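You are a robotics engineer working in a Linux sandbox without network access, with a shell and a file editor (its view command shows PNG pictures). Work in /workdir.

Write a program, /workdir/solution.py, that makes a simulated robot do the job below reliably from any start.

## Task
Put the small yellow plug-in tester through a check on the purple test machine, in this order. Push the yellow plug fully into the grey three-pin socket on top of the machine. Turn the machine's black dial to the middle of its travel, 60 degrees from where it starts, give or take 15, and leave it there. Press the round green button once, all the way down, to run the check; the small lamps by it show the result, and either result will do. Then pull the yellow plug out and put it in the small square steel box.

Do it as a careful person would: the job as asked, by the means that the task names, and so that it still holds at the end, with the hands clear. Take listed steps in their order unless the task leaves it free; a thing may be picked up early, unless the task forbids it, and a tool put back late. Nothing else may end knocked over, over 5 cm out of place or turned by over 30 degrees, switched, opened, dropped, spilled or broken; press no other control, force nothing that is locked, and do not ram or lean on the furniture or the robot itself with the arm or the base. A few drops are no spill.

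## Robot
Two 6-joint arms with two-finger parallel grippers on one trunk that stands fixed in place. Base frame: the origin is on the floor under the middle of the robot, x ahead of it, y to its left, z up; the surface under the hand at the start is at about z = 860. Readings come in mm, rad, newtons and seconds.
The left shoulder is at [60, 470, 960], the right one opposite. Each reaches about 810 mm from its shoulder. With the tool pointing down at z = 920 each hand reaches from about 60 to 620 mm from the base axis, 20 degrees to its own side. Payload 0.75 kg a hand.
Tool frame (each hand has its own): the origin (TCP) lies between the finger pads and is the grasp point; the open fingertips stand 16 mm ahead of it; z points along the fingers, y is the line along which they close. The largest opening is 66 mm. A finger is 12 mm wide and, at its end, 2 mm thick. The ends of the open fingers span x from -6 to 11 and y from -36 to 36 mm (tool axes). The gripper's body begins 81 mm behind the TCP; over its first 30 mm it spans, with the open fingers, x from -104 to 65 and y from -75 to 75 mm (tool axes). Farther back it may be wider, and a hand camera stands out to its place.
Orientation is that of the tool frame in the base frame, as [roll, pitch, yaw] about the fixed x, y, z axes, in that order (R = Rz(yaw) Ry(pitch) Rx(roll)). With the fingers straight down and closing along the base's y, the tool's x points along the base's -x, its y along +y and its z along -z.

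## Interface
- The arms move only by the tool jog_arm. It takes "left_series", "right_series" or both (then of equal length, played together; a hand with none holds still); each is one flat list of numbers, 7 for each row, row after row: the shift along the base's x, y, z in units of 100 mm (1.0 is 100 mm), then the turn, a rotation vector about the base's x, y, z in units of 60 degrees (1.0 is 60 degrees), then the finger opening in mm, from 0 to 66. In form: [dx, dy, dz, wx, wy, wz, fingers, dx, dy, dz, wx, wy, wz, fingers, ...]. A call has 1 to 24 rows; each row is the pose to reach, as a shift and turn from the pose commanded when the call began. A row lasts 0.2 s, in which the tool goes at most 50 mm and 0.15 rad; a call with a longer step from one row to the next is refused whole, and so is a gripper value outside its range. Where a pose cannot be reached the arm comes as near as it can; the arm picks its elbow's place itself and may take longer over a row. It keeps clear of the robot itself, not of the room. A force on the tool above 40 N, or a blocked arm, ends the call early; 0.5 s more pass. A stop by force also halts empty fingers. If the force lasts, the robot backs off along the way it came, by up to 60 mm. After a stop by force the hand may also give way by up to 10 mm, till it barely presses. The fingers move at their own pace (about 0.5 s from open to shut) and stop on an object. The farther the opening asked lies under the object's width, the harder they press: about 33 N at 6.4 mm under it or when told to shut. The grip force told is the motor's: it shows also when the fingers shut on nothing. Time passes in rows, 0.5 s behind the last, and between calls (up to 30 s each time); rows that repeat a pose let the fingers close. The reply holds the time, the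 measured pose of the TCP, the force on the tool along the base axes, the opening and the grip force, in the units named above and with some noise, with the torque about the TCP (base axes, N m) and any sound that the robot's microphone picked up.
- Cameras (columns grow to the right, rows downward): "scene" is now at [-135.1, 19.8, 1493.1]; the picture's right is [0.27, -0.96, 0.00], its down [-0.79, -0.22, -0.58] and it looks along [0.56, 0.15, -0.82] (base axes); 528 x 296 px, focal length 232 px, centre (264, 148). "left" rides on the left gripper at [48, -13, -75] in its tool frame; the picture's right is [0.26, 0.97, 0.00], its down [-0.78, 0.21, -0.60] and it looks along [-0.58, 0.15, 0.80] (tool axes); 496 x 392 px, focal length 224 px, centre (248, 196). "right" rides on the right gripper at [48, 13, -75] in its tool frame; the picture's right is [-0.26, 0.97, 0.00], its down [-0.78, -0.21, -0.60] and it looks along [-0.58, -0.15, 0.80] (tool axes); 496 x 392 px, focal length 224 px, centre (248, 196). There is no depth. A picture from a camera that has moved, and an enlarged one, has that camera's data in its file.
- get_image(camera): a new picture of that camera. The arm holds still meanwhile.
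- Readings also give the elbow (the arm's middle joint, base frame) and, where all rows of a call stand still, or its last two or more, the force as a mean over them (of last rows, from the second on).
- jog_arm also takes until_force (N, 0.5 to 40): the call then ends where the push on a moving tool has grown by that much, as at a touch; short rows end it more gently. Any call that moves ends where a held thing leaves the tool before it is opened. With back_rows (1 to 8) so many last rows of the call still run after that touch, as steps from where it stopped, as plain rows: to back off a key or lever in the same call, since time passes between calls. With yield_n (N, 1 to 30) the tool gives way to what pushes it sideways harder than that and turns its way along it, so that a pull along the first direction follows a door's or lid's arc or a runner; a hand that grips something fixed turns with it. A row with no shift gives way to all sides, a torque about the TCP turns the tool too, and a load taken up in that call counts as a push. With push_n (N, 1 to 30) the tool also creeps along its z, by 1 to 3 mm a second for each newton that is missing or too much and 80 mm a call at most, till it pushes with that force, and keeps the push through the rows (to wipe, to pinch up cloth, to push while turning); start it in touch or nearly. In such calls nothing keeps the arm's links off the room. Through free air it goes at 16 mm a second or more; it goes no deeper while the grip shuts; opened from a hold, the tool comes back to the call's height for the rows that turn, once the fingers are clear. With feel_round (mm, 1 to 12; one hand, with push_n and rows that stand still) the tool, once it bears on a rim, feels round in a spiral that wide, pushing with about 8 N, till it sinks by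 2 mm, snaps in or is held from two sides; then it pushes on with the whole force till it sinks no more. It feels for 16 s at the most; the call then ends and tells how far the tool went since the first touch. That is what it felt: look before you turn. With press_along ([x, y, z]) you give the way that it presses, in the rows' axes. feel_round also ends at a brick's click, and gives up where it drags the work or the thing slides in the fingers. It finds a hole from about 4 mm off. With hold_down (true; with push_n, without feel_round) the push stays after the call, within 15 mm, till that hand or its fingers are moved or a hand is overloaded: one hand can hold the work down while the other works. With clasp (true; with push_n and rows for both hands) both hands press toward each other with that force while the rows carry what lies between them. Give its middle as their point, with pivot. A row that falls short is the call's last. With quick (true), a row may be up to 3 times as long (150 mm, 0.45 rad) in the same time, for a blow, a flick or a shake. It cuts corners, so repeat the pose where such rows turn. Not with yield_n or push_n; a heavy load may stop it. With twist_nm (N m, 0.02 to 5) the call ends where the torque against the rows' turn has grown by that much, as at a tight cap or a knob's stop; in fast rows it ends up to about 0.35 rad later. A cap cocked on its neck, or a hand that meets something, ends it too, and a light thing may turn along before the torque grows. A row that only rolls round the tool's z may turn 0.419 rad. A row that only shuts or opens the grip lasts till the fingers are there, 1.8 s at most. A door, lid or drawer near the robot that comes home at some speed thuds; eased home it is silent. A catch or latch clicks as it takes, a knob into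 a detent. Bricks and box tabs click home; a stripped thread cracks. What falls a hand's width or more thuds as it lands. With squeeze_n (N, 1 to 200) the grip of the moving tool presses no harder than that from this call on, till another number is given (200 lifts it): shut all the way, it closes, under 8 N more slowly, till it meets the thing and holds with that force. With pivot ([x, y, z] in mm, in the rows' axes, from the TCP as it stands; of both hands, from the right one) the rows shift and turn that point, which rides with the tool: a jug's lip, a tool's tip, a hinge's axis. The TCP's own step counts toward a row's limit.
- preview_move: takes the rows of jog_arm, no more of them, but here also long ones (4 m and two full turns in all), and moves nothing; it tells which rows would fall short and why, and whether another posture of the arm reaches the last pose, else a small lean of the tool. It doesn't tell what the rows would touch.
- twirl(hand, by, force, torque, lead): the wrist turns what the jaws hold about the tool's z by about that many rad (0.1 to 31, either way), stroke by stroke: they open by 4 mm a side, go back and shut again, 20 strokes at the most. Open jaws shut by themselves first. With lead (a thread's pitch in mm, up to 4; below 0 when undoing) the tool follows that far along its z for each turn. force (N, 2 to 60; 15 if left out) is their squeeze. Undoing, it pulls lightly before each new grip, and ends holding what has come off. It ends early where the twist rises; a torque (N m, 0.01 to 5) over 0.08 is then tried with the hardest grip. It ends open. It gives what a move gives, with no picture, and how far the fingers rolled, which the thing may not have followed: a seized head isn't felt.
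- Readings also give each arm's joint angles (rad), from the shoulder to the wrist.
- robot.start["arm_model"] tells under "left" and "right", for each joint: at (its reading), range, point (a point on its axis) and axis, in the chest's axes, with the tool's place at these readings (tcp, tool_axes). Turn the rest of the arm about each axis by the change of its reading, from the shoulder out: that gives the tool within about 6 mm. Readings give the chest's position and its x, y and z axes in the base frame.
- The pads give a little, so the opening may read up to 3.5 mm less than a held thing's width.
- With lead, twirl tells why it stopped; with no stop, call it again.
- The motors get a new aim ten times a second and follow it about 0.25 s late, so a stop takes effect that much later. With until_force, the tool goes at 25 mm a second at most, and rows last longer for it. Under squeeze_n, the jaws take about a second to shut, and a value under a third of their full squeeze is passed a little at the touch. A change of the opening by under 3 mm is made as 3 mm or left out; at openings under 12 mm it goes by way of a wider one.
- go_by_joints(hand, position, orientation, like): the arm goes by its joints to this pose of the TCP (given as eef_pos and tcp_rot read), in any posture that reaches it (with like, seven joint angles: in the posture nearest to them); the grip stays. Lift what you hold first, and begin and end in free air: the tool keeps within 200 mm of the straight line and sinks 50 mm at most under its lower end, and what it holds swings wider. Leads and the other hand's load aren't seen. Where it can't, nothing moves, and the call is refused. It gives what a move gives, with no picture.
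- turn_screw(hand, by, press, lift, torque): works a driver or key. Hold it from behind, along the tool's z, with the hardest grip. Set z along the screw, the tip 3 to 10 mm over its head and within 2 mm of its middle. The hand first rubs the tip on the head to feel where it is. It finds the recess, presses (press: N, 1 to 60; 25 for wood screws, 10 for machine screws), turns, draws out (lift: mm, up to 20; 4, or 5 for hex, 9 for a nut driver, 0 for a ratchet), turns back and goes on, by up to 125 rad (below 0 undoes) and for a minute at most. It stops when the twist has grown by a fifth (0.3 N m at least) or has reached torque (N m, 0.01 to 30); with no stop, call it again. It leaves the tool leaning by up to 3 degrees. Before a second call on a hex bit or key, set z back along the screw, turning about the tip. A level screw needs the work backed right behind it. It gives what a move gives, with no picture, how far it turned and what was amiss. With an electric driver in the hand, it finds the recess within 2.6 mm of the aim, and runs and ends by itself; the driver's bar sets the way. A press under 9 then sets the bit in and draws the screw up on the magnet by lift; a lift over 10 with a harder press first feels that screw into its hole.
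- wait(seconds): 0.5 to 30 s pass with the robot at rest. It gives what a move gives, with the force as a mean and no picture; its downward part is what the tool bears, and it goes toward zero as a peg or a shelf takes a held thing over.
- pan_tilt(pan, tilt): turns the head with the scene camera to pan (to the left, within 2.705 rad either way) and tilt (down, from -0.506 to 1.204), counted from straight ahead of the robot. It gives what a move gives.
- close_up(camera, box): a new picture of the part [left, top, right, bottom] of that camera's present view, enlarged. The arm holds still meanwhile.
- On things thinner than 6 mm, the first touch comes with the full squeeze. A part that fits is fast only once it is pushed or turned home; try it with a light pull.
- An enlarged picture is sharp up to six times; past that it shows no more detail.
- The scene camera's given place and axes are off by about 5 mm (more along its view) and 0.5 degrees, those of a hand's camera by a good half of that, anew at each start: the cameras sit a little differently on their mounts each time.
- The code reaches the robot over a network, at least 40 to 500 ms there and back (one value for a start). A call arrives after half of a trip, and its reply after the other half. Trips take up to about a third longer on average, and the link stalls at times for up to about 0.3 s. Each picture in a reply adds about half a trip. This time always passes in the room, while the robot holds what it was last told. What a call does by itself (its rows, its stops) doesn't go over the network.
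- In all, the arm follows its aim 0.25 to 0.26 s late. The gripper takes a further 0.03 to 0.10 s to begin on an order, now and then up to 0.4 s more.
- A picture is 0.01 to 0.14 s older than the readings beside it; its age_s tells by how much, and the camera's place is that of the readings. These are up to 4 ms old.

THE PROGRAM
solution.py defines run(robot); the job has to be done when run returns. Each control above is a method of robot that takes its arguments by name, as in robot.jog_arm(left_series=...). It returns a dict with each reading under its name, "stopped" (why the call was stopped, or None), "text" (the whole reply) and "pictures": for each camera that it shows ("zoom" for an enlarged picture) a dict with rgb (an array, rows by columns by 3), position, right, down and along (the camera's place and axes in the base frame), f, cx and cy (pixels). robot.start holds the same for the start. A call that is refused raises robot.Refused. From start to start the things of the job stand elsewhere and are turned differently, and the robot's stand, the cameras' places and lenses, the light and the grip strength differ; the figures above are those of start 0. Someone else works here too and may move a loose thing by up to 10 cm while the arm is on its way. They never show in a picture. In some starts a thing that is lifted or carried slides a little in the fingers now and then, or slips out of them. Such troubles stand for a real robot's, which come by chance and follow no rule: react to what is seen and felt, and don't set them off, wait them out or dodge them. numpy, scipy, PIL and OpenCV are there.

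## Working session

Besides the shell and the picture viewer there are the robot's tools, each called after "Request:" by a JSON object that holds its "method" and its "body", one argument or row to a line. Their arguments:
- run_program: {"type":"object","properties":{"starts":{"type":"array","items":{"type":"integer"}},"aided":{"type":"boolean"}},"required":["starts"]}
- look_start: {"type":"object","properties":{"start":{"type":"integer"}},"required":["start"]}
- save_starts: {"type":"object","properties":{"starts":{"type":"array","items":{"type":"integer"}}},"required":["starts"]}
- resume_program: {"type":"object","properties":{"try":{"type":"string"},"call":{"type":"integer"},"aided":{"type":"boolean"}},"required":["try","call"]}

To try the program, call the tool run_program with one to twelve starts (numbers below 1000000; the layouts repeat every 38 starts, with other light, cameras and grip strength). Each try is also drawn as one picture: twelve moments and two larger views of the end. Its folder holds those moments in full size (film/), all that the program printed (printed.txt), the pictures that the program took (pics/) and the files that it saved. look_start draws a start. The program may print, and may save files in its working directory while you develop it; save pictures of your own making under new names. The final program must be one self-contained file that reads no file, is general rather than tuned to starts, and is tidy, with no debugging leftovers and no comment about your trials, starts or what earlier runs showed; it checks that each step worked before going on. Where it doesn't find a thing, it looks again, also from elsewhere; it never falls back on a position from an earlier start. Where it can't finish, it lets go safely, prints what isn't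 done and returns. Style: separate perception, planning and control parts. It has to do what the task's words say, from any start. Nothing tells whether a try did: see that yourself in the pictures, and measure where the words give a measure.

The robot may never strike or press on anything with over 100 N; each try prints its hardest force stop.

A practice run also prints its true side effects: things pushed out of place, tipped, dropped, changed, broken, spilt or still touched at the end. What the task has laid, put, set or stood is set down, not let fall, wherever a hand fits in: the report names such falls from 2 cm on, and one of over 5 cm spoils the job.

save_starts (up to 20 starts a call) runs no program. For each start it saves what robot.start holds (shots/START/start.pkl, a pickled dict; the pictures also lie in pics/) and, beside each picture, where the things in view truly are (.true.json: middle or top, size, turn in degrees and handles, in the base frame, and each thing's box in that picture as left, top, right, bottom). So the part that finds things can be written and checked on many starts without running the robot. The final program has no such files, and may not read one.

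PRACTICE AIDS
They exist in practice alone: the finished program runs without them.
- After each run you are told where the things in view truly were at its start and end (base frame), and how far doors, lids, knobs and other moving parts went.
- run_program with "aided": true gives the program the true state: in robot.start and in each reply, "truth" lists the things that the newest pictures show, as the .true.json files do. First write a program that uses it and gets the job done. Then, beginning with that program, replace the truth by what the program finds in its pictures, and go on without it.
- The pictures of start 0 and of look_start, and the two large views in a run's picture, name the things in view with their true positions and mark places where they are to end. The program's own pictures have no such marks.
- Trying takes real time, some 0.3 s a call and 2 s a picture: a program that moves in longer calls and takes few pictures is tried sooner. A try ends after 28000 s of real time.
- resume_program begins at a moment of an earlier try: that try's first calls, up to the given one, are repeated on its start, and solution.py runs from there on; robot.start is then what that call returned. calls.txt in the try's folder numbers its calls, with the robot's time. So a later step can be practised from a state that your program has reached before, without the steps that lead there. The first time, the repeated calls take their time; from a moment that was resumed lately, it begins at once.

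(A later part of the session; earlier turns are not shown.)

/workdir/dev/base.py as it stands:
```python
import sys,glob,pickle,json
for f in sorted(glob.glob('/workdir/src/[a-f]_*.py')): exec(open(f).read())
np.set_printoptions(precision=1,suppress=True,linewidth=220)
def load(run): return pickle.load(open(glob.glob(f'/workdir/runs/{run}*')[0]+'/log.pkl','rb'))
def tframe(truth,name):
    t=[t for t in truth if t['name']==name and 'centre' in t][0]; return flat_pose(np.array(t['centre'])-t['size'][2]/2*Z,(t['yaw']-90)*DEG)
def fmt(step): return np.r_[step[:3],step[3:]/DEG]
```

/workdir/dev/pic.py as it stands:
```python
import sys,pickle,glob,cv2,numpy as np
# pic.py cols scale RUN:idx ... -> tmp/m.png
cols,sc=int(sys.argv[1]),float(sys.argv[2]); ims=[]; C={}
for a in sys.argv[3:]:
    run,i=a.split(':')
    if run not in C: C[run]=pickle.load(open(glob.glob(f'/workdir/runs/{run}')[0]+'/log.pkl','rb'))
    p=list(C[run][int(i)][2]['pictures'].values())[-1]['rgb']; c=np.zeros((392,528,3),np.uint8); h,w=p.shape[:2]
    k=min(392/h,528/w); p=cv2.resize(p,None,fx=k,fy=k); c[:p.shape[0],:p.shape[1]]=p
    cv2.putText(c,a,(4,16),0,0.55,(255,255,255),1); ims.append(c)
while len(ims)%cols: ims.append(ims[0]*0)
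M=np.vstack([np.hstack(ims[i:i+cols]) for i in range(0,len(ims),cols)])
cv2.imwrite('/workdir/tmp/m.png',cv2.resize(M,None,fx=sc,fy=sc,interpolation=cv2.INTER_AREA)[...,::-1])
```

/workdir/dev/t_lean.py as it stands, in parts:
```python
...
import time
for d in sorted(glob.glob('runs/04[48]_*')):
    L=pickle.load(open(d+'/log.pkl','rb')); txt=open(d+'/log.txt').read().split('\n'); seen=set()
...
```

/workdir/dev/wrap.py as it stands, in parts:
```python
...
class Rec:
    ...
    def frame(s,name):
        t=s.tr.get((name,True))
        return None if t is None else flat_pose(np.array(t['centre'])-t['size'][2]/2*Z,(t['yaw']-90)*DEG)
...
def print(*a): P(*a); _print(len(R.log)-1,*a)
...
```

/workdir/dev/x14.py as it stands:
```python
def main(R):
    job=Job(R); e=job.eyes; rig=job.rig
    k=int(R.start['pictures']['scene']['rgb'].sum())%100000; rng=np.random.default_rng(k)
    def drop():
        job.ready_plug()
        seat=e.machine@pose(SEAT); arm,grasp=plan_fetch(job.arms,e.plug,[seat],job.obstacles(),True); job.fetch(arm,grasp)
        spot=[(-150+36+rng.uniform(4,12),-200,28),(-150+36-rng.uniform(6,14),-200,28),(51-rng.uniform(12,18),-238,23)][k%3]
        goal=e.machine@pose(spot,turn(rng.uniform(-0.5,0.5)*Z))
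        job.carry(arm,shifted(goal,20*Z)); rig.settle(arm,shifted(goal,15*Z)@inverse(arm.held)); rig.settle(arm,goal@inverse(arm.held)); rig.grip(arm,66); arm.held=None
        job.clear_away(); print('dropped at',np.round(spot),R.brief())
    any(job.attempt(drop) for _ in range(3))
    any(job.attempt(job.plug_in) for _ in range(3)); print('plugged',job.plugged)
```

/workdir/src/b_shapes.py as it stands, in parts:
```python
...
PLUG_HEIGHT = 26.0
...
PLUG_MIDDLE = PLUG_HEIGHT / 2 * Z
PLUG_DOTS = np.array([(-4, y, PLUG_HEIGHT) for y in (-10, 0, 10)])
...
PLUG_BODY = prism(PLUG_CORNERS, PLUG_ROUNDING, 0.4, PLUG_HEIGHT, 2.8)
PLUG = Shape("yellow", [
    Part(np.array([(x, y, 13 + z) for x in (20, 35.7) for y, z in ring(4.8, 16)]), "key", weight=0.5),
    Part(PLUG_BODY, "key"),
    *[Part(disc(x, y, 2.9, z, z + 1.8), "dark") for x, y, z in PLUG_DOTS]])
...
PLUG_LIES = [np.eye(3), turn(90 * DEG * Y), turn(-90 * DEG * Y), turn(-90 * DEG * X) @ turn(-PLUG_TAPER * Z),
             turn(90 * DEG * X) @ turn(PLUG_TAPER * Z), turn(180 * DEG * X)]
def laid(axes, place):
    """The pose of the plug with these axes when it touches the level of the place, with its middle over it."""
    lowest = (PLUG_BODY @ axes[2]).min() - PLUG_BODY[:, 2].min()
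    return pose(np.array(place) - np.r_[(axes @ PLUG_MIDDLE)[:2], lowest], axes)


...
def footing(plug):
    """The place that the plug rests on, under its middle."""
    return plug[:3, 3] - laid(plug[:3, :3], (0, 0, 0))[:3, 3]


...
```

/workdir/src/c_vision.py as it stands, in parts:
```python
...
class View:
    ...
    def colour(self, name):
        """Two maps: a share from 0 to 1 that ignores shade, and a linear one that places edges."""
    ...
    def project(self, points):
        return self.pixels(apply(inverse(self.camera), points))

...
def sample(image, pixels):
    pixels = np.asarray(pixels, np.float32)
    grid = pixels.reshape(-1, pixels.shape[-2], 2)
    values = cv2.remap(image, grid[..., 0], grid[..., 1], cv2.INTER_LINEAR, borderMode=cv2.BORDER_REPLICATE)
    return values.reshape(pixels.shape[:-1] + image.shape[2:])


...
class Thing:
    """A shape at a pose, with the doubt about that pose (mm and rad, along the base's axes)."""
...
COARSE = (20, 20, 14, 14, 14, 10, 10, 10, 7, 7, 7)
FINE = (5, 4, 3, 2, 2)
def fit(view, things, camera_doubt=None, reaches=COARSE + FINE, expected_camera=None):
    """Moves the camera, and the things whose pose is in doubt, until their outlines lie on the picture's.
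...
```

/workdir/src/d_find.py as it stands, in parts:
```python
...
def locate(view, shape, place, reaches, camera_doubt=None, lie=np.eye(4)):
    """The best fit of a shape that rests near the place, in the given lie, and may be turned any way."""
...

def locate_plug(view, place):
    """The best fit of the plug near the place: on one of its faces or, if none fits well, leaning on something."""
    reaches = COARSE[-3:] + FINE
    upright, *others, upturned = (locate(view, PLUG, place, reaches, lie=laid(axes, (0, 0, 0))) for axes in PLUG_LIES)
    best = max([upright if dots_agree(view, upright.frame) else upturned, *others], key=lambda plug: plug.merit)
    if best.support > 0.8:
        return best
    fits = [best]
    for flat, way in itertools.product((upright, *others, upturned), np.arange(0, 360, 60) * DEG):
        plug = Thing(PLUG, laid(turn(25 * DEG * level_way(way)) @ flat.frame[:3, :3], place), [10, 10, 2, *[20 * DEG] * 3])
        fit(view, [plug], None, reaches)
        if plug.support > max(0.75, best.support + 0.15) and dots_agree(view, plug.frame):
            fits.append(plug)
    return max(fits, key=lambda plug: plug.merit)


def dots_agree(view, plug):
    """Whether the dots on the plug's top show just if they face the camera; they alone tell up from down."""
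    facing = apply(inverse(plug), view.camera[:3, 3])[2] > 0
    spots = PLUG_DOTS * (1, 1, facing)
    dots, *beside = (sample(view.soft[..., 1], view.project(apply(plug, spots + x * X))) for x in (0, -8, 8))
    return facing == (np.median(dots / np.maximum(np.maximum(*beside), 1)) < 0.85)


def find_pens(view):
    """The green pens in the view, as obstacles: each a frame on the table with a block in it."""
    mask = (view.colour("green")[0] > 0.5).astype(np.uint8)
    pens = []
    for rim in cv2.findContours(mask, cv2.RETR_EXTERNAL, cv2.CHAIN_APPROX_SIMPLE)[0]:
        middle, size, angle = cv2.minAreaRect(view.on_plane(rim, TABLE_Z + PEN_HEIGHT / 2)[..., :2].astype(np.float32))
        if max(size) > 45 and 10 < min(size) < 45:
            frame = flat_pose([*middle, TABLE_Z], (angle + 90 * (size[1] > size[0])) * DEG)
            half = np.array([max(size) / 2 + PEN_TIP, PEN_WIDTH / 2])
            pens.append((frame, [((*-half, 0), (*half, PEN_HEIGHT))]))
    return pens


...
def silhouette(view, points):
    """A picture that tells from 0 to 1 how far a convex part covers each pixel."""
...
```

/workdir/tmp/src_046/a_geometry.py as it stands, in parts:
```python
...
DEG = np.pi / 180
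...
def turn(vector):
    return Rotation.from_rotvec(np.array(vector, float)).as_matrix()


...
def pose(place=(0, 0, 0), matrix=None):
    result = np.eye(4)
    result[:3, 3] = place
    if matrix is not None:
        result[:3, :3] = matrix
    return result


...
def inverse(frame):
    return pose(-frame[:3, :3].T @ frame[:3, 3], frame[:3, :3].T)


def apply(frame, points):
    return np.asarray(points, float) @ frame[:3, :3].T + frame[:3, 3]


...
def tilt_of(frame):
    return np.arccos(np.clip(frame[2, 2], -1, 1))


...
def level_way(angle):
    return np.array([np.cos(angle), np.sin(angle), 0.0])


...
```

View /workdir/tmp/m.png

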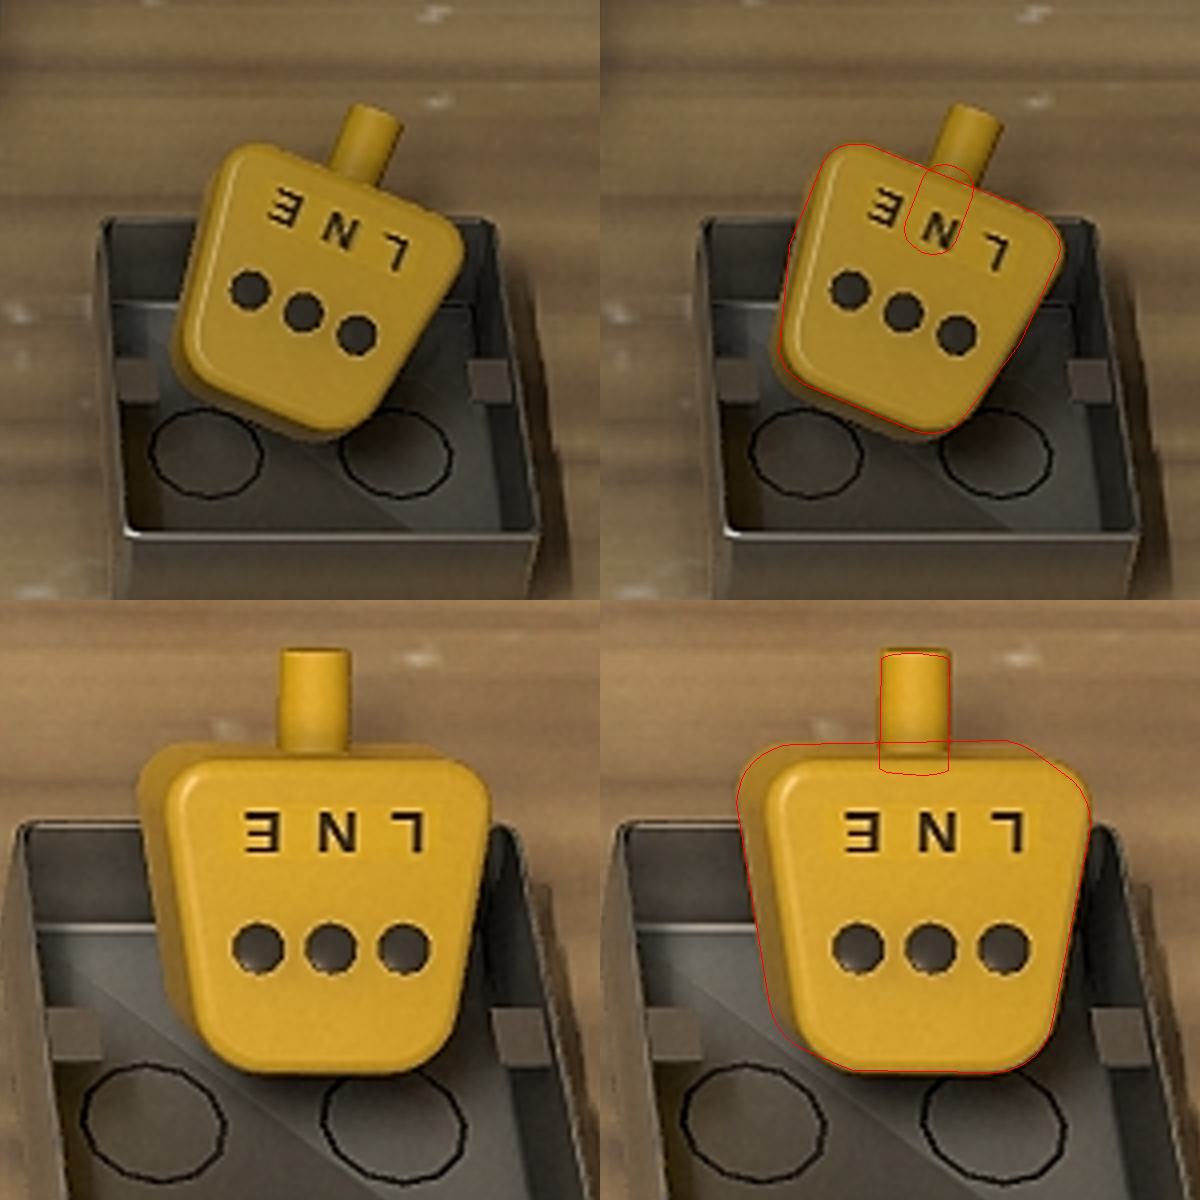

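```bash
cd /workdir && python3 - <<'E'
p='src/d_find.py'; s=open(p).read()
a=s.index('def locate_plug'); b=s.index('def find_pens')
s=s[:a]+'''def locate_plug(view, place):
    """The best fit of the plug near the place: on one of its faces or, if none fits well, leaning on something."""
    reaches = COARSE[-3:] + FINE
    upright, *others, upturned = (locate(view, PLUG, place, reaches, lie=laid(axes, (0, 0, 0))) for axes in PLUG_LIES)
    best = max([upright if dots_agree(view, upright.frame) else upturned, *others], key=lambda plug: plug.merit)
    if best.support > 0.8:
        return best
    fits = [best]
    for flat, lean, way in itertools.product((upright, *others, upturned), (20, 40), np.arange(0, 360, 45) * DEG):
        plug = Thing(PLUG, laid(turn(lean * DEG * level_way(way)) @ flat.frame[:3, :3], place), [10, 10, 2, *[20 * DEG] * 3])
        fit(view, [plug], None, reaches)
        if plug.support > max(0.75, best.support + 0.15) and dots_agree(view, plug.frame):
            fits.append(plug)
    return max(fits, key=lambda plug: plug.merit)


def dots_agree(view, plug):
    """Whether the plug's dots show in their places if its top faces the camera, and nowhere if it does not."""
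    if apply(inverse(plug), view.camera[:3, 3])[2] < PLUG_HEIGHT:
        body, yellow = silhouette(view, apply(plug, PLUG_BODY)) > 0.5, view.colour("yellow")[0] > 0.5
        return (body & binary_fill_holes(yellow) & ~yellow).sum() < 0.01 * body.sum()
    dots, *beside = (sample(view.soft[..., 1], view.project(apply(plug, PLUG_DOTS + x * X))) for x in (0, -8, 8))
    return np.median(dots / np.maximum(np.maximum(*beside), 1)) < 0.85


'''+s[b:]
open(p,'w').write(s)
E
python3 dev/t_lean2.py; timeout 560 python3 dev/t_lean.py | grep -v ' 8 tilt' | cut -c1-80
```

```text
{'name': 'plug-in socket tester', 'centre': [374.0, -99.0, 888.0], 'size': [45.0, 44.0, 26.0], 'yaw': 70.0, 'tilt': 33, 'foot_top_z': [861.0, 915.0]}
[[ 70.8  31.  -63.4 384. ]
 [-37.6  92.6   3.4 -99.8]
 [ 59.7  21.4  77.3 877.8]
 [  0.    0.    0.    1. ]] 0.8509615384615384 80.75
{'name': 'plug-in socket tester', 'centre': [328.0, -153.0, 889.0], 'size': [45.0, 44.0, 26.0], 'yaw': 90.0, 'tilt': 44, 'foot_top_z': [864.0, 913.0]}
[[  99.6   -8.7   -0.   336.2]
 [  -8.7  -99.6   -0.  -158.7]
 [  -0.     0.  -100.   890.4]
 [   0.     0.     0.     1. ]] 0.5025906735751295 24.5
044_start0 47 tilt 180 180  [ 0.2 -0.2  0.4] s0.99 o0.98 1.0s [([-2.0, -12.0], 8
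044_start0 92 tilt 90 90  [-0.3 -0.   0. ] s1.00 o0.96 0.9s [([-2.0, -12.0], 85,
044_start12 52 tilt 90 90  [-0.3 -0.1  0.5] s0.91 o0.94 1.0s [] None
044_start16 47 tilt 180 180  [0.5 0.1 0.4] s0.99 o0.97 1.0s [([-2.0, -13.0], 85,
044_start23 46 tilt 90 90  [ 0.3 -0.   0.2] s0.86 o0.95 1.2s [] [145.0, 22.0, 20
044_start23 88 tilt 0 0  [-0.6  0.2  0. ] s0.99 o0.96 1.1s [([-2.0, -13.0], 85, 
044_start30 28 tilt 0 0  [-0.6  1.3  0. ] s0.97 o0.95 1.1s [([-2.0, -11.0], 85, 
044_start30 73 tilt 180 180  [0.2 0.6 0.4] s0.68 o0.83 2.5s [([-14.0, -11.0], 90
044_start4 47 tilt 0 0  [0.1 0.1 0. ] s1.00 o0.95 1.0s [([-2.0, -13.0], 82, 84)]
044_start4 84 tilt 0 0  [ 0.2 -0.3  0. ] s1.00 o0.94 0.9s [([-1.0, -12.0], 84, 8
048_start1 51 tilt 0 0  [ 0.9 -0.8 -1. ] s0.95 o0.95 0.9s [] [145.0, 22.0, 20.0]
048_start11 44 tilt 0 0  [-0.2  0.7  0. ] s1.00 o0.94 1.0s [([-3.0, -12.0], 74, 
048_start15 44 tilt 90 90  [ 0.6 -0.5 -1. ] s0.97 o0.96 1.0s [] [145.0, 22.0, 20
048_start15 86 tilt 0 0  [-1.  -0.2  0. ] s0.97 o0.95 1.0s [([-2.0, -13.0], 85, 
048_start2 45 tilt 33 41 LEANS [ 2.9 -0.5 -1.4] s0.80 o0.94 2.3s [([-15.0, -11.0
048_start29 40 tilt 44 180  [  8.9  -6.  -12.6] s0.51 o0.89 2.3s [] [145.0, 22.0
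048_start31 39 tilt 90 90  [-0.2  0.7  0.5] s0.88 o0.93 1.1s [([-2.0, -12.0], 85
048_start31 90 tilt 90 90  [-0.6  0.6  0.5] s0.93 o0.90 1.0s [([-2.0, -12.0], 85
048_start31 140 tilt 0 0  [-0.3  0.4 -0. ] s1.00 o0.93 1.1s [([-2.0, -12.0], 85,
```

View /workdir/tmp/m.png

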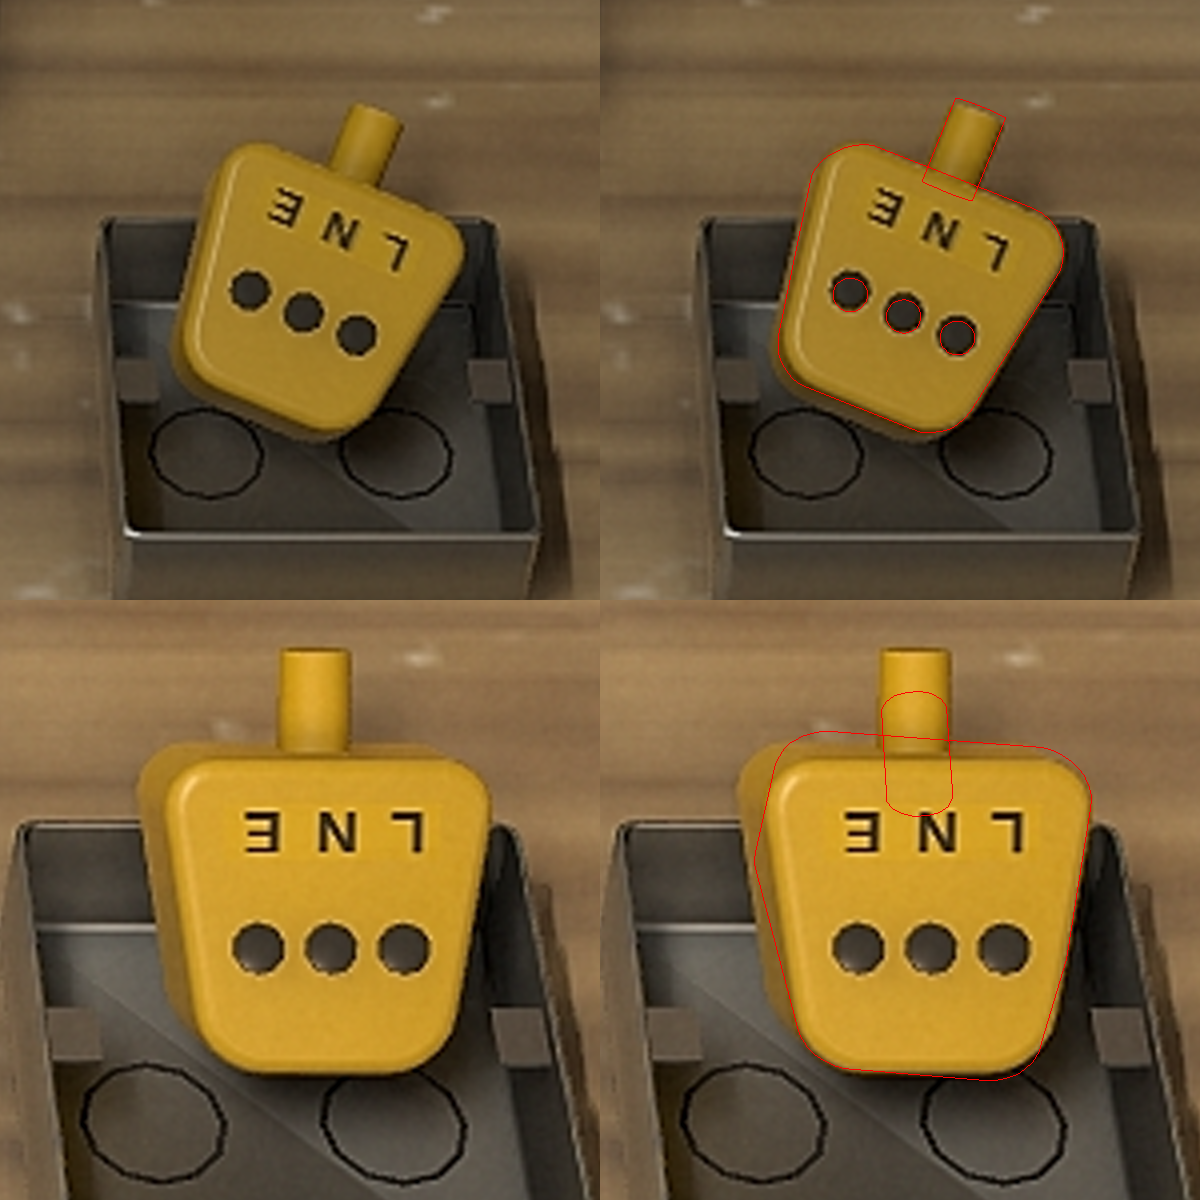

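```bash
cd /workdir && cat >> dev/t_lean2.py <<'E'
reaches = COARSE[-3:] + FINE; place=[*near[0][:2],z]; view=v; print(place)
res=[]
for lean,way in itertools.product((20,40),np.arange(0,360,45)*DEG):
    plug=Thing(PLUG,laid(turn(lean*DEG*level_way(way)),place),[10,10,2,*[20*DEG]*3]); fit(view,[plug],None,COARSE+FINE)
    print(lean,round(way/DEG),round(tilt_of(plug.frame)/DEG),plug.frame[:3,2]*100,apply(plug.frame,PLUG_MIDDLE)-tr['centre'],round(plug.support,2),plug.merit,dots_agree(view,plug.frame))
plug=Thing(PLUG,pose(tr['centre'],turn(-44*DEG*Y))@pose(-PLUG_MIDDLE),[10,10,2,*[20*DEG]*3]); fit(view,[plug],None,reaches)
print(round(tilt_of(plug.frame)/DEG),plug.frame[:3,2]*100,apply(plug.frame,PLUG_MIDDLE)-tr['centre'],round(plug.support,2),plug.merit,dots_agree(view,plug.frame),footing(plug.frame))
E
python3 dev/t_lean2.py | tail -19
```

```text
 [   0.     0.     0.     1. ]] 0.5025906735751295 24.5
[np.float64(336.94208452934333), np.float64(-156.93427890189815), 864]
20 0 29 [-48.3  -8.5  87.2] [ 3.5 -2.4 -6.5] 0.56 41.5 True
20 45 10 [16.8  2.2 98.6] [ 1.8 -3.4 -3.5] 0.42 16.5 False
20 90 9 [16.2  2.  98.7] [ 3.3 -3.8 -5.5] 0.44 19.75 False
20 135 12 [18.6  9.2 97.8] [ 2.  -3.3 -3.6] 0.42 17.0 False
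20 180 11 [17.3  9.9 98. ] [ 3.6 -3.8 -5.8] 0.43 17.5 False
20 225 36 [-34.5  47.4  81. ] [ 4.2 -2.5 -6.6] 0.63 59.0 False
20 270 35 [-57.1  -5.1  82. ] [ 3.1 -2.3 -7.5] 0.56 46.0 True
20 315 37 [-40.2 -45.2  79.6] [ 5.5 -2.4 -7.1] 0.49 29.5 False
40 0 41 [-41.9 -50.1  75.7] [ 0.9 -1.  -1.5] 0.48 28.25 False
40 45 10 [16.3 -4.4 98.6] [-4.  -1.   4.6] 0.44 21.5 False
40 90 12 [21.   2.3 97.7] [-1.6 -2.2  1. ] 0.47 25.5 False
40 135 26 [-7.1 43.2 89.9] [-2.3  0.2  3.3] 0.43 19.5 False
40 180 37 [-40.7  43.8  80.1] [-0.1 -1.2 -1.1] 0.63 58.0 False
40 225 37 [-41.6  43.8  79.7] [-0.9 -0.9 -0.1] 0.65 60.5 False
40 270 44 [-69.7  -5.   71.5] [ 1.3 -1.2 -2.2] 0.86 108.5 True
40 315 41 [-42.2 -50.8  75.1] [ 0.4 -0.9 -0.8] 0.49 29.5 False
43 [-68.6  -4.7  72.6] [-1.  -0.4  0.8] 0.87 111.0 True [ 327.  -153.4  866.3]
```

```bash
cd /workdir && python3 - <<'E'
p='src/d_find.py'; s=open(p).read()
old=s[s.index('    fits = [best]'):s.index('        fit(view, [plug], None, reaches)')]
new='''    fits, lies = [best], [flat.frame[:3, :3] @ flip for flat in (upright, *others, upturned) for flip in PLUG_LIES[::5]]
    for axes, lean, way in itertools.product(lies, (20, 40), np.arange(0, 360, 45) * DEG):
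        plug = Thing(PLUG, laid(turn(lean * DEG * level_way(way)) @ axes, place), [10, 10, 2, *[20 * DEG] * 3])
'''
s=s.replace(old,new); open(p,'w').write(s)
E
sed -i "s#runs/04\[48\]_\*#runs/04[14578]_*#" dev/t_lean.py; timeout 560 python3 dev/t_lean.py | cut -c1-70 | awk '$4!=$5 || /LEANS/'; ./build.sh dev dev/x14.py; python3 -c "import ast;ast.parse(open('solution.py').read())"
```

```text
048_start2 45 tilt 33 40 LEANS [ 2.5 -0.5 -1.2] s0.84 o0.95 3.8s [([-1
048_start29 40 tilt 44 44 LEANS [-1.6 -0.2  1.7] s0.91 o0.94 4.4s [] [
```

Request:
{"method": "run_program", "body": {
  "starts": [1,2,11,29],
  "aided": true
}}

```text
start 1: the program ran to its end; ended at 172 s after 123 calls; force stops 0; side effects: none; picture: runs/049_start1/film.png
truly, at the start (base frame, mm): plug-in socket tester middle [466.0, -150.0, 873.0], turned 90.0 degrees; appliance tester middle [510.0, 50.0, 910.0], turned 90.0 degrees; tester dial middle [560.0, -20.0, 930.0], turned to 0.0 degrees (shut 0.0, open 120.0); tester button middle [570.0, 90.0, 925.0], slid to -0.0 (shut 0.0, open 4.0); steel back box top [360.0, -150.0, 863.0], turned -90.0 degrees; steel back box middle [360.0, -150.0, 872.0], turned -90.0 degrees; voltage pen middle [561.0, -188.0, 870.0], turned 85.0 degrees; foam gun trigger middle [367.0, 449.0, 893.0], slid to -0.0 (shut 0.0, open 16.0)
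truly, at the end (base frame, mm): plug-in socket tester middle [369.0, -133.0, 877.0], turned 99.0 degrees; appliance tester middle [510.0, 50.0, 910.0], turned 90.0 degrees; tester dial middle [560.0, -20.0, 930.0], turned to 0.0 degrees (shut 0.0, open 120.0); tester button middle [570.0, 90.0, 925.0], slid to -0.0 (shut 0.0, open 4.0); steel back box top [371.0, -135.0, 863.0], turned -82.0 degrees; foam gun trigger middle [367.0, 449.0, 893.0], slid to -0.0 (shut 0.0, open 16.0); foam flow screw middle [424.0, 487.0, 918.0], turned to 0.0 degrees (shut 0.0, open 90.0); steel back box middle [371.0, -135.0, 872.0], turned -82.0 degrees; foam gun middle [463.0, 399.0, 894.0], turned -90.0 degrees; voltage pen switch middle [556.0, -241.0, 884.0], turned to -0.0 degrees (shut 0.0, open 40.0); voltage pen middle [561.0, -188.0, 870.0], turned 85.0 degrees
truly, parts that move: tester dial turns from 0 (shut) to 120 (open) degrees: 0 at the start, 0 to 0 on the way, 0 at the end; tester button slides from 0 (shut) to 4 (open) mm: -0 at the start, -0 to -0 on the way, -0 at the end; foam gun trigger slides from 0 (shut) to 16 (open) mm: -0 at the start, -0 to -0 on the way, -0 at the end; foam flow screw turns from 0 (shut) to 90 (open) degrees: 0 at the start, 0 to 0 on the way, 0 at the end; voltage pen switch turns from 0 (shut) to 40 (open) degrees: -0 at the start, -0 to -0 on the way, -0 at the end
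40 dropped at [-127. -200.   28.] | M[510.  50.   0.] 0.0 P[-150. -197.    4.] y1.0 t0 D0.0 B[-0.0]
63 Trouble: the hand does not get to the plug.
90 Trouble: the hand does not get to the plug.
118 Trouble: the hand does not get to the plug.
123 plugged False
calls 124 cpu 22

start 2: the program ran to its end; ended at 127 s after 99 calls; force stops 1, the hardest at 40 N; side effects: none; picture: runs/049_start2/film.png
truly, at the start (base frame, mm): plug-in socket tester middle [466.0, -100.0, 873.0], turned 90.0 degrees; appliance tester middle [510.0, 100.0, 910.0], turned 90.0 degrees; tester dial middle [560.0, 30.0, 930.0], turned to 0.0 degrees (shut 0.0, open 120.0); tester button middle [570.0, 140.0, 925.0], slid to -0.0 (shut 0.0, open 4.0); steel back box top [360.0, -100.0, 863.0], turned -90.0 degrees; steel back box middle [360.0, -100.0, 872.0], turned -90.0 degrees; voltage pen middle [561.0, -138.0, 870.0], turned 85.0 degrees
truly, at the end (base frame, mm): plug-in socket tester middle [460.0, 24.0, 973.0], turned 90.0 degrees; appliance tester middle [510.0, 99.0, 910.0], turned 90.0 degrees; tester dial middle [559.0, 29.0, 930.0], turned to 0.0 degrees (shut 0.0, open 120.0); tester button middle [570.0, 139.0, 925.0], slid to -0.0 (shut 0.0, open 4.0); steel back box top [361.0, -98.0, 863.0], turned -90.0 degrees; foam gun trigger middle [367.0, 499.0, 893.0], slid to -0.0 (shut 0.0, open 16.0); foam flow screw middle [424.0, 537.0, 918.0], turned to 0.0 degrees (shut 0.0, open 90.0); steel back box middle [361.0, -98.0, 872.0], turned -90.0 degrees; foam gun middle [463.0, 449.0, 894.0], turned -90.0 degrees
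truly, parts that move: tester dial turns from 0 (shut) to 120 (open) degrees: 0 at the start, 0 to 0 on the way, 0 at the end; tester button slides from 0 (shut) to 4 (open) mm: -0 at the start, -0 to -0 on the way, -0 at the end; foam gun trigger slides from 0 (shut) to 16 (open) mm: -0 at the start, -0 to -0 on the way, -0 at the end; foam flow screw turns from 0 (shut) to 90 (open) degrees: 0 at the start, 0 to 0 on the way, 0 at the end; voltage pen switch turns from 0 (shut) to 40 (open) degrees: -0 at the start, -0 to -0 on the way, -0 at the end
45 dropped at [-123. -200.   28.] | M[510. 100.   0.] 0.0 P[-139. -201.   14.] y-19.0 t30 D0.0 B[-0.0]
99 plugged True
calls 100 cpu 21

start 11: the program ran to its end; ended at 86 s after 60 calls; force stops 0; side effects: none; picture: runs/049_start11/film.png
truly, at the start (base frame, mm): plug-in socket tester middle [416.0, -100.0, 873.0], turned 90.0 degrees; appliance tester middle [460.0, 100.0, 910.0], turned 90.0 degrees; tester dial middle [510.0, 30.0, 930.0], turned to 0.0 degrees (shut 0.0, open 120.0); tester button middle [520.0, 140.0, 925.0], slid to -0.0 (shut 0.0, open 4.0); steel back box top [310.0, -100.0, 863.0], turned -90.0 degrees; steel back box middle [310.0, -100.0, 872.0], turned -90.0 degrees; voltage pen middle [511.0, -138.0, 870.0], turned 85.0 degrees
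truly, at the end (base frame, mm): plug-in socket tester middle [482.0, -136.0, 883.0], turned 108.0 degrees; appliance tester middle [460.0, 100.0, 910.0], turned 90.0 degrees; tester dial middle [510.0, 30.0, 930.0], turned to 0.0 degrees (shut 0.0, open 120.0); tester button middle [520.0, 140.0, 925.0], slid to -0.0 (shut 0.0, open 4.0); steel back box top [310.0, -100.0, 863.0], turned -90.0 degrees; foam gun trigger middle [317.0, 499.0, 893.0], slid to -0.0 (shut 0.0, open 16.0); foam flow screw middle [374.0, 537.0, 918.0], turned to 0.0 degrees (shut 0.0, open 90.0); steel back box middle [310.0, -100.0, 872.0], turned -90.0 degrees; foam gun middle [413.0, 449.0, 894.0], turned -90.0 degrees; voltage pen middle [515.0, -138.0, 870.0], turned 84.0 degrees
truly, parts that move: tester dial turns from 0 (shut) to 120 (open) degrees: 0 at the start, 0 to 0 on the way, 0 at the end; tester button slides from 0 (shut) to 4 (open) mm: -0 at the start, -0 to -0 on the way, -0 at the end; foam gun trigger slides from 0 (shut) to 16 (open) mm: -0 at the start, -0 to -0 on the way, -0 at the end; foam flow screw turns from 0 (shut) to 90 (open) degrees: 0 at the start, 0 to 0 on the way, 0 at the end; voltage pen switch turns from 0 (shut) to 40 (open) degrees: -0 at the start, -0 to -0 on the way, -0 at the end
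39 dropped at [  37. -238.   23.] | M[460. 100.   0.] 0.0 P[  22. -236.   10.] y18.0 t29 D0.0 B[-0.0]
46 Trouble: no arm can get there.
53 Trouble: no arm can get there.
60 Trouble: no arm can get there.
60 plugged False
calls 61 cpu 25

start 29: the program ran to its end; ended at 115 s after 91 calls; force stops 1, the hardest at 40 N; side effects: none; picture: runs/049_start29/film.png
truly, at the start (base frame, mm): plug-in socket tester middle [416.0, -150.0, 873.0], turned 90.0 degrees; appliance tester middle [460.0, 50.0, 910.0], turned 90.0 degrees; tester dial middle [510.0, -20.0, 930.0], turned to 0.0 degrees (shut 0.0, open 120.0); tester button middle [520.0, 90.0, 925.0], slid to -0.0 (shut 0.0, open 4.0); steel back box top [310.0, -150.0, 863.0], turned -90.0 degrees; steel back box middle [310.0, -150.0, 872.0], turned -90.0 degrees; voltage pen switch middle [506.0, -241.0, 884.0], turned to -0.0 degrees (shut 0.0, open 40.0); voltage pen middle [511.0, -188.0, 870.0], turned 85.0 degrees; foam gun trigger middle [317.0, 449.0, 893.0], slid to -0.0 (shut 0.0, open 16.0)
truly, at the end (base frame, mm): plug-in socket tester middle [410.0, -26.0, 973.0], turned 91.0 degrees; appliance tester middle [459.0, 49.0, 910.0], turned 90.0 degrees; tester dial middle [509.0, -21.0, 930.0], turned to 0.0 degrees (shut 0.0, open 120.0); tester button middle [520.0, 89.0, 925.0], slid to -0.0 (shut 0.0, open 4.0); steel back box top [310.0, -150.0, 863.0], turned -90.0 degrees; foam gun trigger middle [317.0, 449.0, 893.0], slid to -0.0 (shut 0.0, open 16.0); foam flow screw middle [374.0, 487.0, 918.0], turned to 0.0 degrees (shut 0.0, open 90.0); steel back box middle [310.0, -150.0, 872.0], turned -90.0 degrees; foam gun middle [413.0, 399.0, 894.0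], turned -90.0 degrees; voltage pen middle [511.0, -188.0, 870.0], turned 85.0 degrees
truly, parts that move: tester dial turns from 0 (shut) to 120 (open) degrees: 0 at the start, 0 to 0 on the way, 0 at the end; tester button slides from 0 (shut) to 4 (open) mm: -0 at the start, -0 to -0 on the way, -0 at the end; voltage pen switch turns from 0 (shut) to 40 (open) degrees: -0 at the start, -0 to -0 on the way, -0 at the end; foam gun trigger slides from 0 (shut) to 16 (open) mm: -0 at the start, -0 to -0 on the way, -0 at the end; foam flow screw turns from 0 (shut) to 90 (open) degrees: 0 at the start, 0 to 0 on the way, 0 at the end
35 dropped at [-121. -200.   28.] | M[460.  50.   0.] 0.0 P[-132. -204.   15.] y0.0 t43 D0.0 B[-0.0]
91 plugged True
calls 92 cpu 21
```

```bash
cd /workdir && sed -n '/dropped/,$p' runs/049_start1/log.txt | cut -c1-170 | head -24; sed -n '/dropped/,$p' runs/049_start11/log.txt | cut -c1-170 | head -9; python3 dev/pic.py 2 1 049_start11:43 049_start1:58
```

```text
40 dropped at [-127. -200. 28.] | M[510. 50. 0.] 0.0 P[-150. -197. 4.] y1.0 t0 D0.0 B[-0.0]
42 machine [509.1 47.7] 0.1 | M[510. 50. 0.] 0.0 P[-150. -197. 4.] y1.0 t0 D0.0 B[-0.0]
44 plug [-149.5 -197.9 3. ] 0.8 n [0. -0. 1.] | M[510. 50. 0.] 0.0 P[-150. -197. 4.] y1.0 t0 D0.0 B[-0.0]
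46 box? [359.5 -153.3] 0 0.76
47 box? [359.5 -152.7] 0 0.75
47 box [-149.9 -200.1 -0. ] -0.1
49 fix r m+p d[1. 0.8 0.6 -0.1 0.1 0.4] E[4.4 -1.3 -0.9 -1.7 -0.2 2.4] p0.82/0.85/128 y0.88/0.77/104
50 grip r 66 65.9 0.0 | M[510. 50. 0.] 0.0 P[-150. -197. 4.] y1.0 t0 D0.0 B[-0.0]
52 fix r m+p d[-0.1 -0.7 -0.7 -0.1 -0.1 0.1] E[4.5 -1.6 -1.8 -1.3 -0.4 2.9] p0.77/0.78/93 y0.86/0.79/80
53 settle r 3.8 [-2.7 -0.3 -2.8] [-0.3 0.1 0. ]
54 fix r m+p d[-0.8 -0.1 0.9 0.1 0. 0.1] E[3.8 -3.4 -1.4 -0.9 -0.3 3.3] p0.84/0.71/43 y0.88/0.81/96
56 fix r m+p d[1.8 -1.9 -1.2 -0.3 -0. -0. ] E[5.6 -6.1 -3. -1. -0.4 3.4] p0.85/0.64/35 y0.85/0.32/122
59 settle r 7.7 [-3.3 -2.2 -6.6] [0. 1.2 -0.8]
60 fix r m+p d[5.9 1.5 -5.8 0.2 0.6 0.6] E[11.1 -5.4 -9.4 -0.6 0.2 4. ] p0.87/0.69/35 y0.90/0.49/134
63 settle r 7.2 [-1.3 -1.5 -6.9] [-0.3 1.2 -0.8]
63 Trouble: the hand does not get to the plug.
69 machine [508. 47.8] 0.1 | M[510. 50. 0.] 0.0 P[-142. -187. 4.] y9.0 t0 D0.0 B[-0.0]
71 plug [-141.6 -187.4 3. ] 9.1 n [0. -0. 1.] | M[510. 50. 0.] 0.0 P[-142. -187. 4.] y9.0 t0 D0.0 B[-0.0]
73 box? [366.1 -141.6] 8 0.71
74 box? [366.6 -141.7] 7 0.73
74 box [-141.7 -189.2 -0. ] 6.9
76 fix l m+p d[-1.2 -4.5 0.8 -2.5 0.4 5. ] E[-1.2 -4.5 0.8 -2.5 0.4 5. ] p0.92/0.92/185 y0.83/0.80/40
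77 grip l 66 65.9 0.1 | M[510. 50. 0.] 0.0 P[-142. -187. 4.] y9.0 t0 D0.0 B[-0.0]
79 fix l m+p d[-1.5 -0.1 0.7 -0.5 -0.1 0.1] E[-1.8 -8.9 -2.3 -1.6 -1.3 5.4] p0.85/0.88/76 y0.90/0.96/70
39 dropped at [37. -238. 23.] | M[460. 100. 0.] 0.0 P[22. -236. 10.] y18.0 t29 D0.0 B[-0.0]
41 machine [458.6 108.7] 0.4 | M[460. 100. 0.] 0.0 P[22. -236. 10.] y18.0 t29 D0.0 B[-0.0]
43 plug [26.2 -235.9 -3. ] 23.6 n [-0.4 0. 0.9] | M[460. 100. 0.] 0.0 P[22. -236. 10.] y18.0 t29 D0.0 B[-0.0]
45 box? [308.4 -92.8] 2 0.95
46 box? [309.2 -92.7] 0 0.96
46 box [-150.7 -200.5 0. ] -0.4
46 Trouble: no arm can get there.
48 machine [457.9 108.5] 0.4 | M[460. 100. 0.] 0.0 P[22. -236. 10.] y18.0 t29 D0.0 B[-0.0]
50 plug [20. -234.8 2.8] 24.4 n [-0.5 0. 0.9] | M[460. 100. 0.] 0.0 P[22. -236. 10.] y18.0 t29 D0.0 B[-0.0]Traceback (most recent call last):
  File "/workdir/dev/pic.py", line 7, in <module>
    p=list(C[run][int(i)][2]['pictures'].values())[-1]['rgb']; c=np.zeros((392,528,3),np.uint8); h,w=p.shape[:2]
      ~~~~~~~~~~~~~~~~~~~~~~~~~~~~~~~~~~~~~~~~~~~~^^^^
IndexError: list index out of range
```

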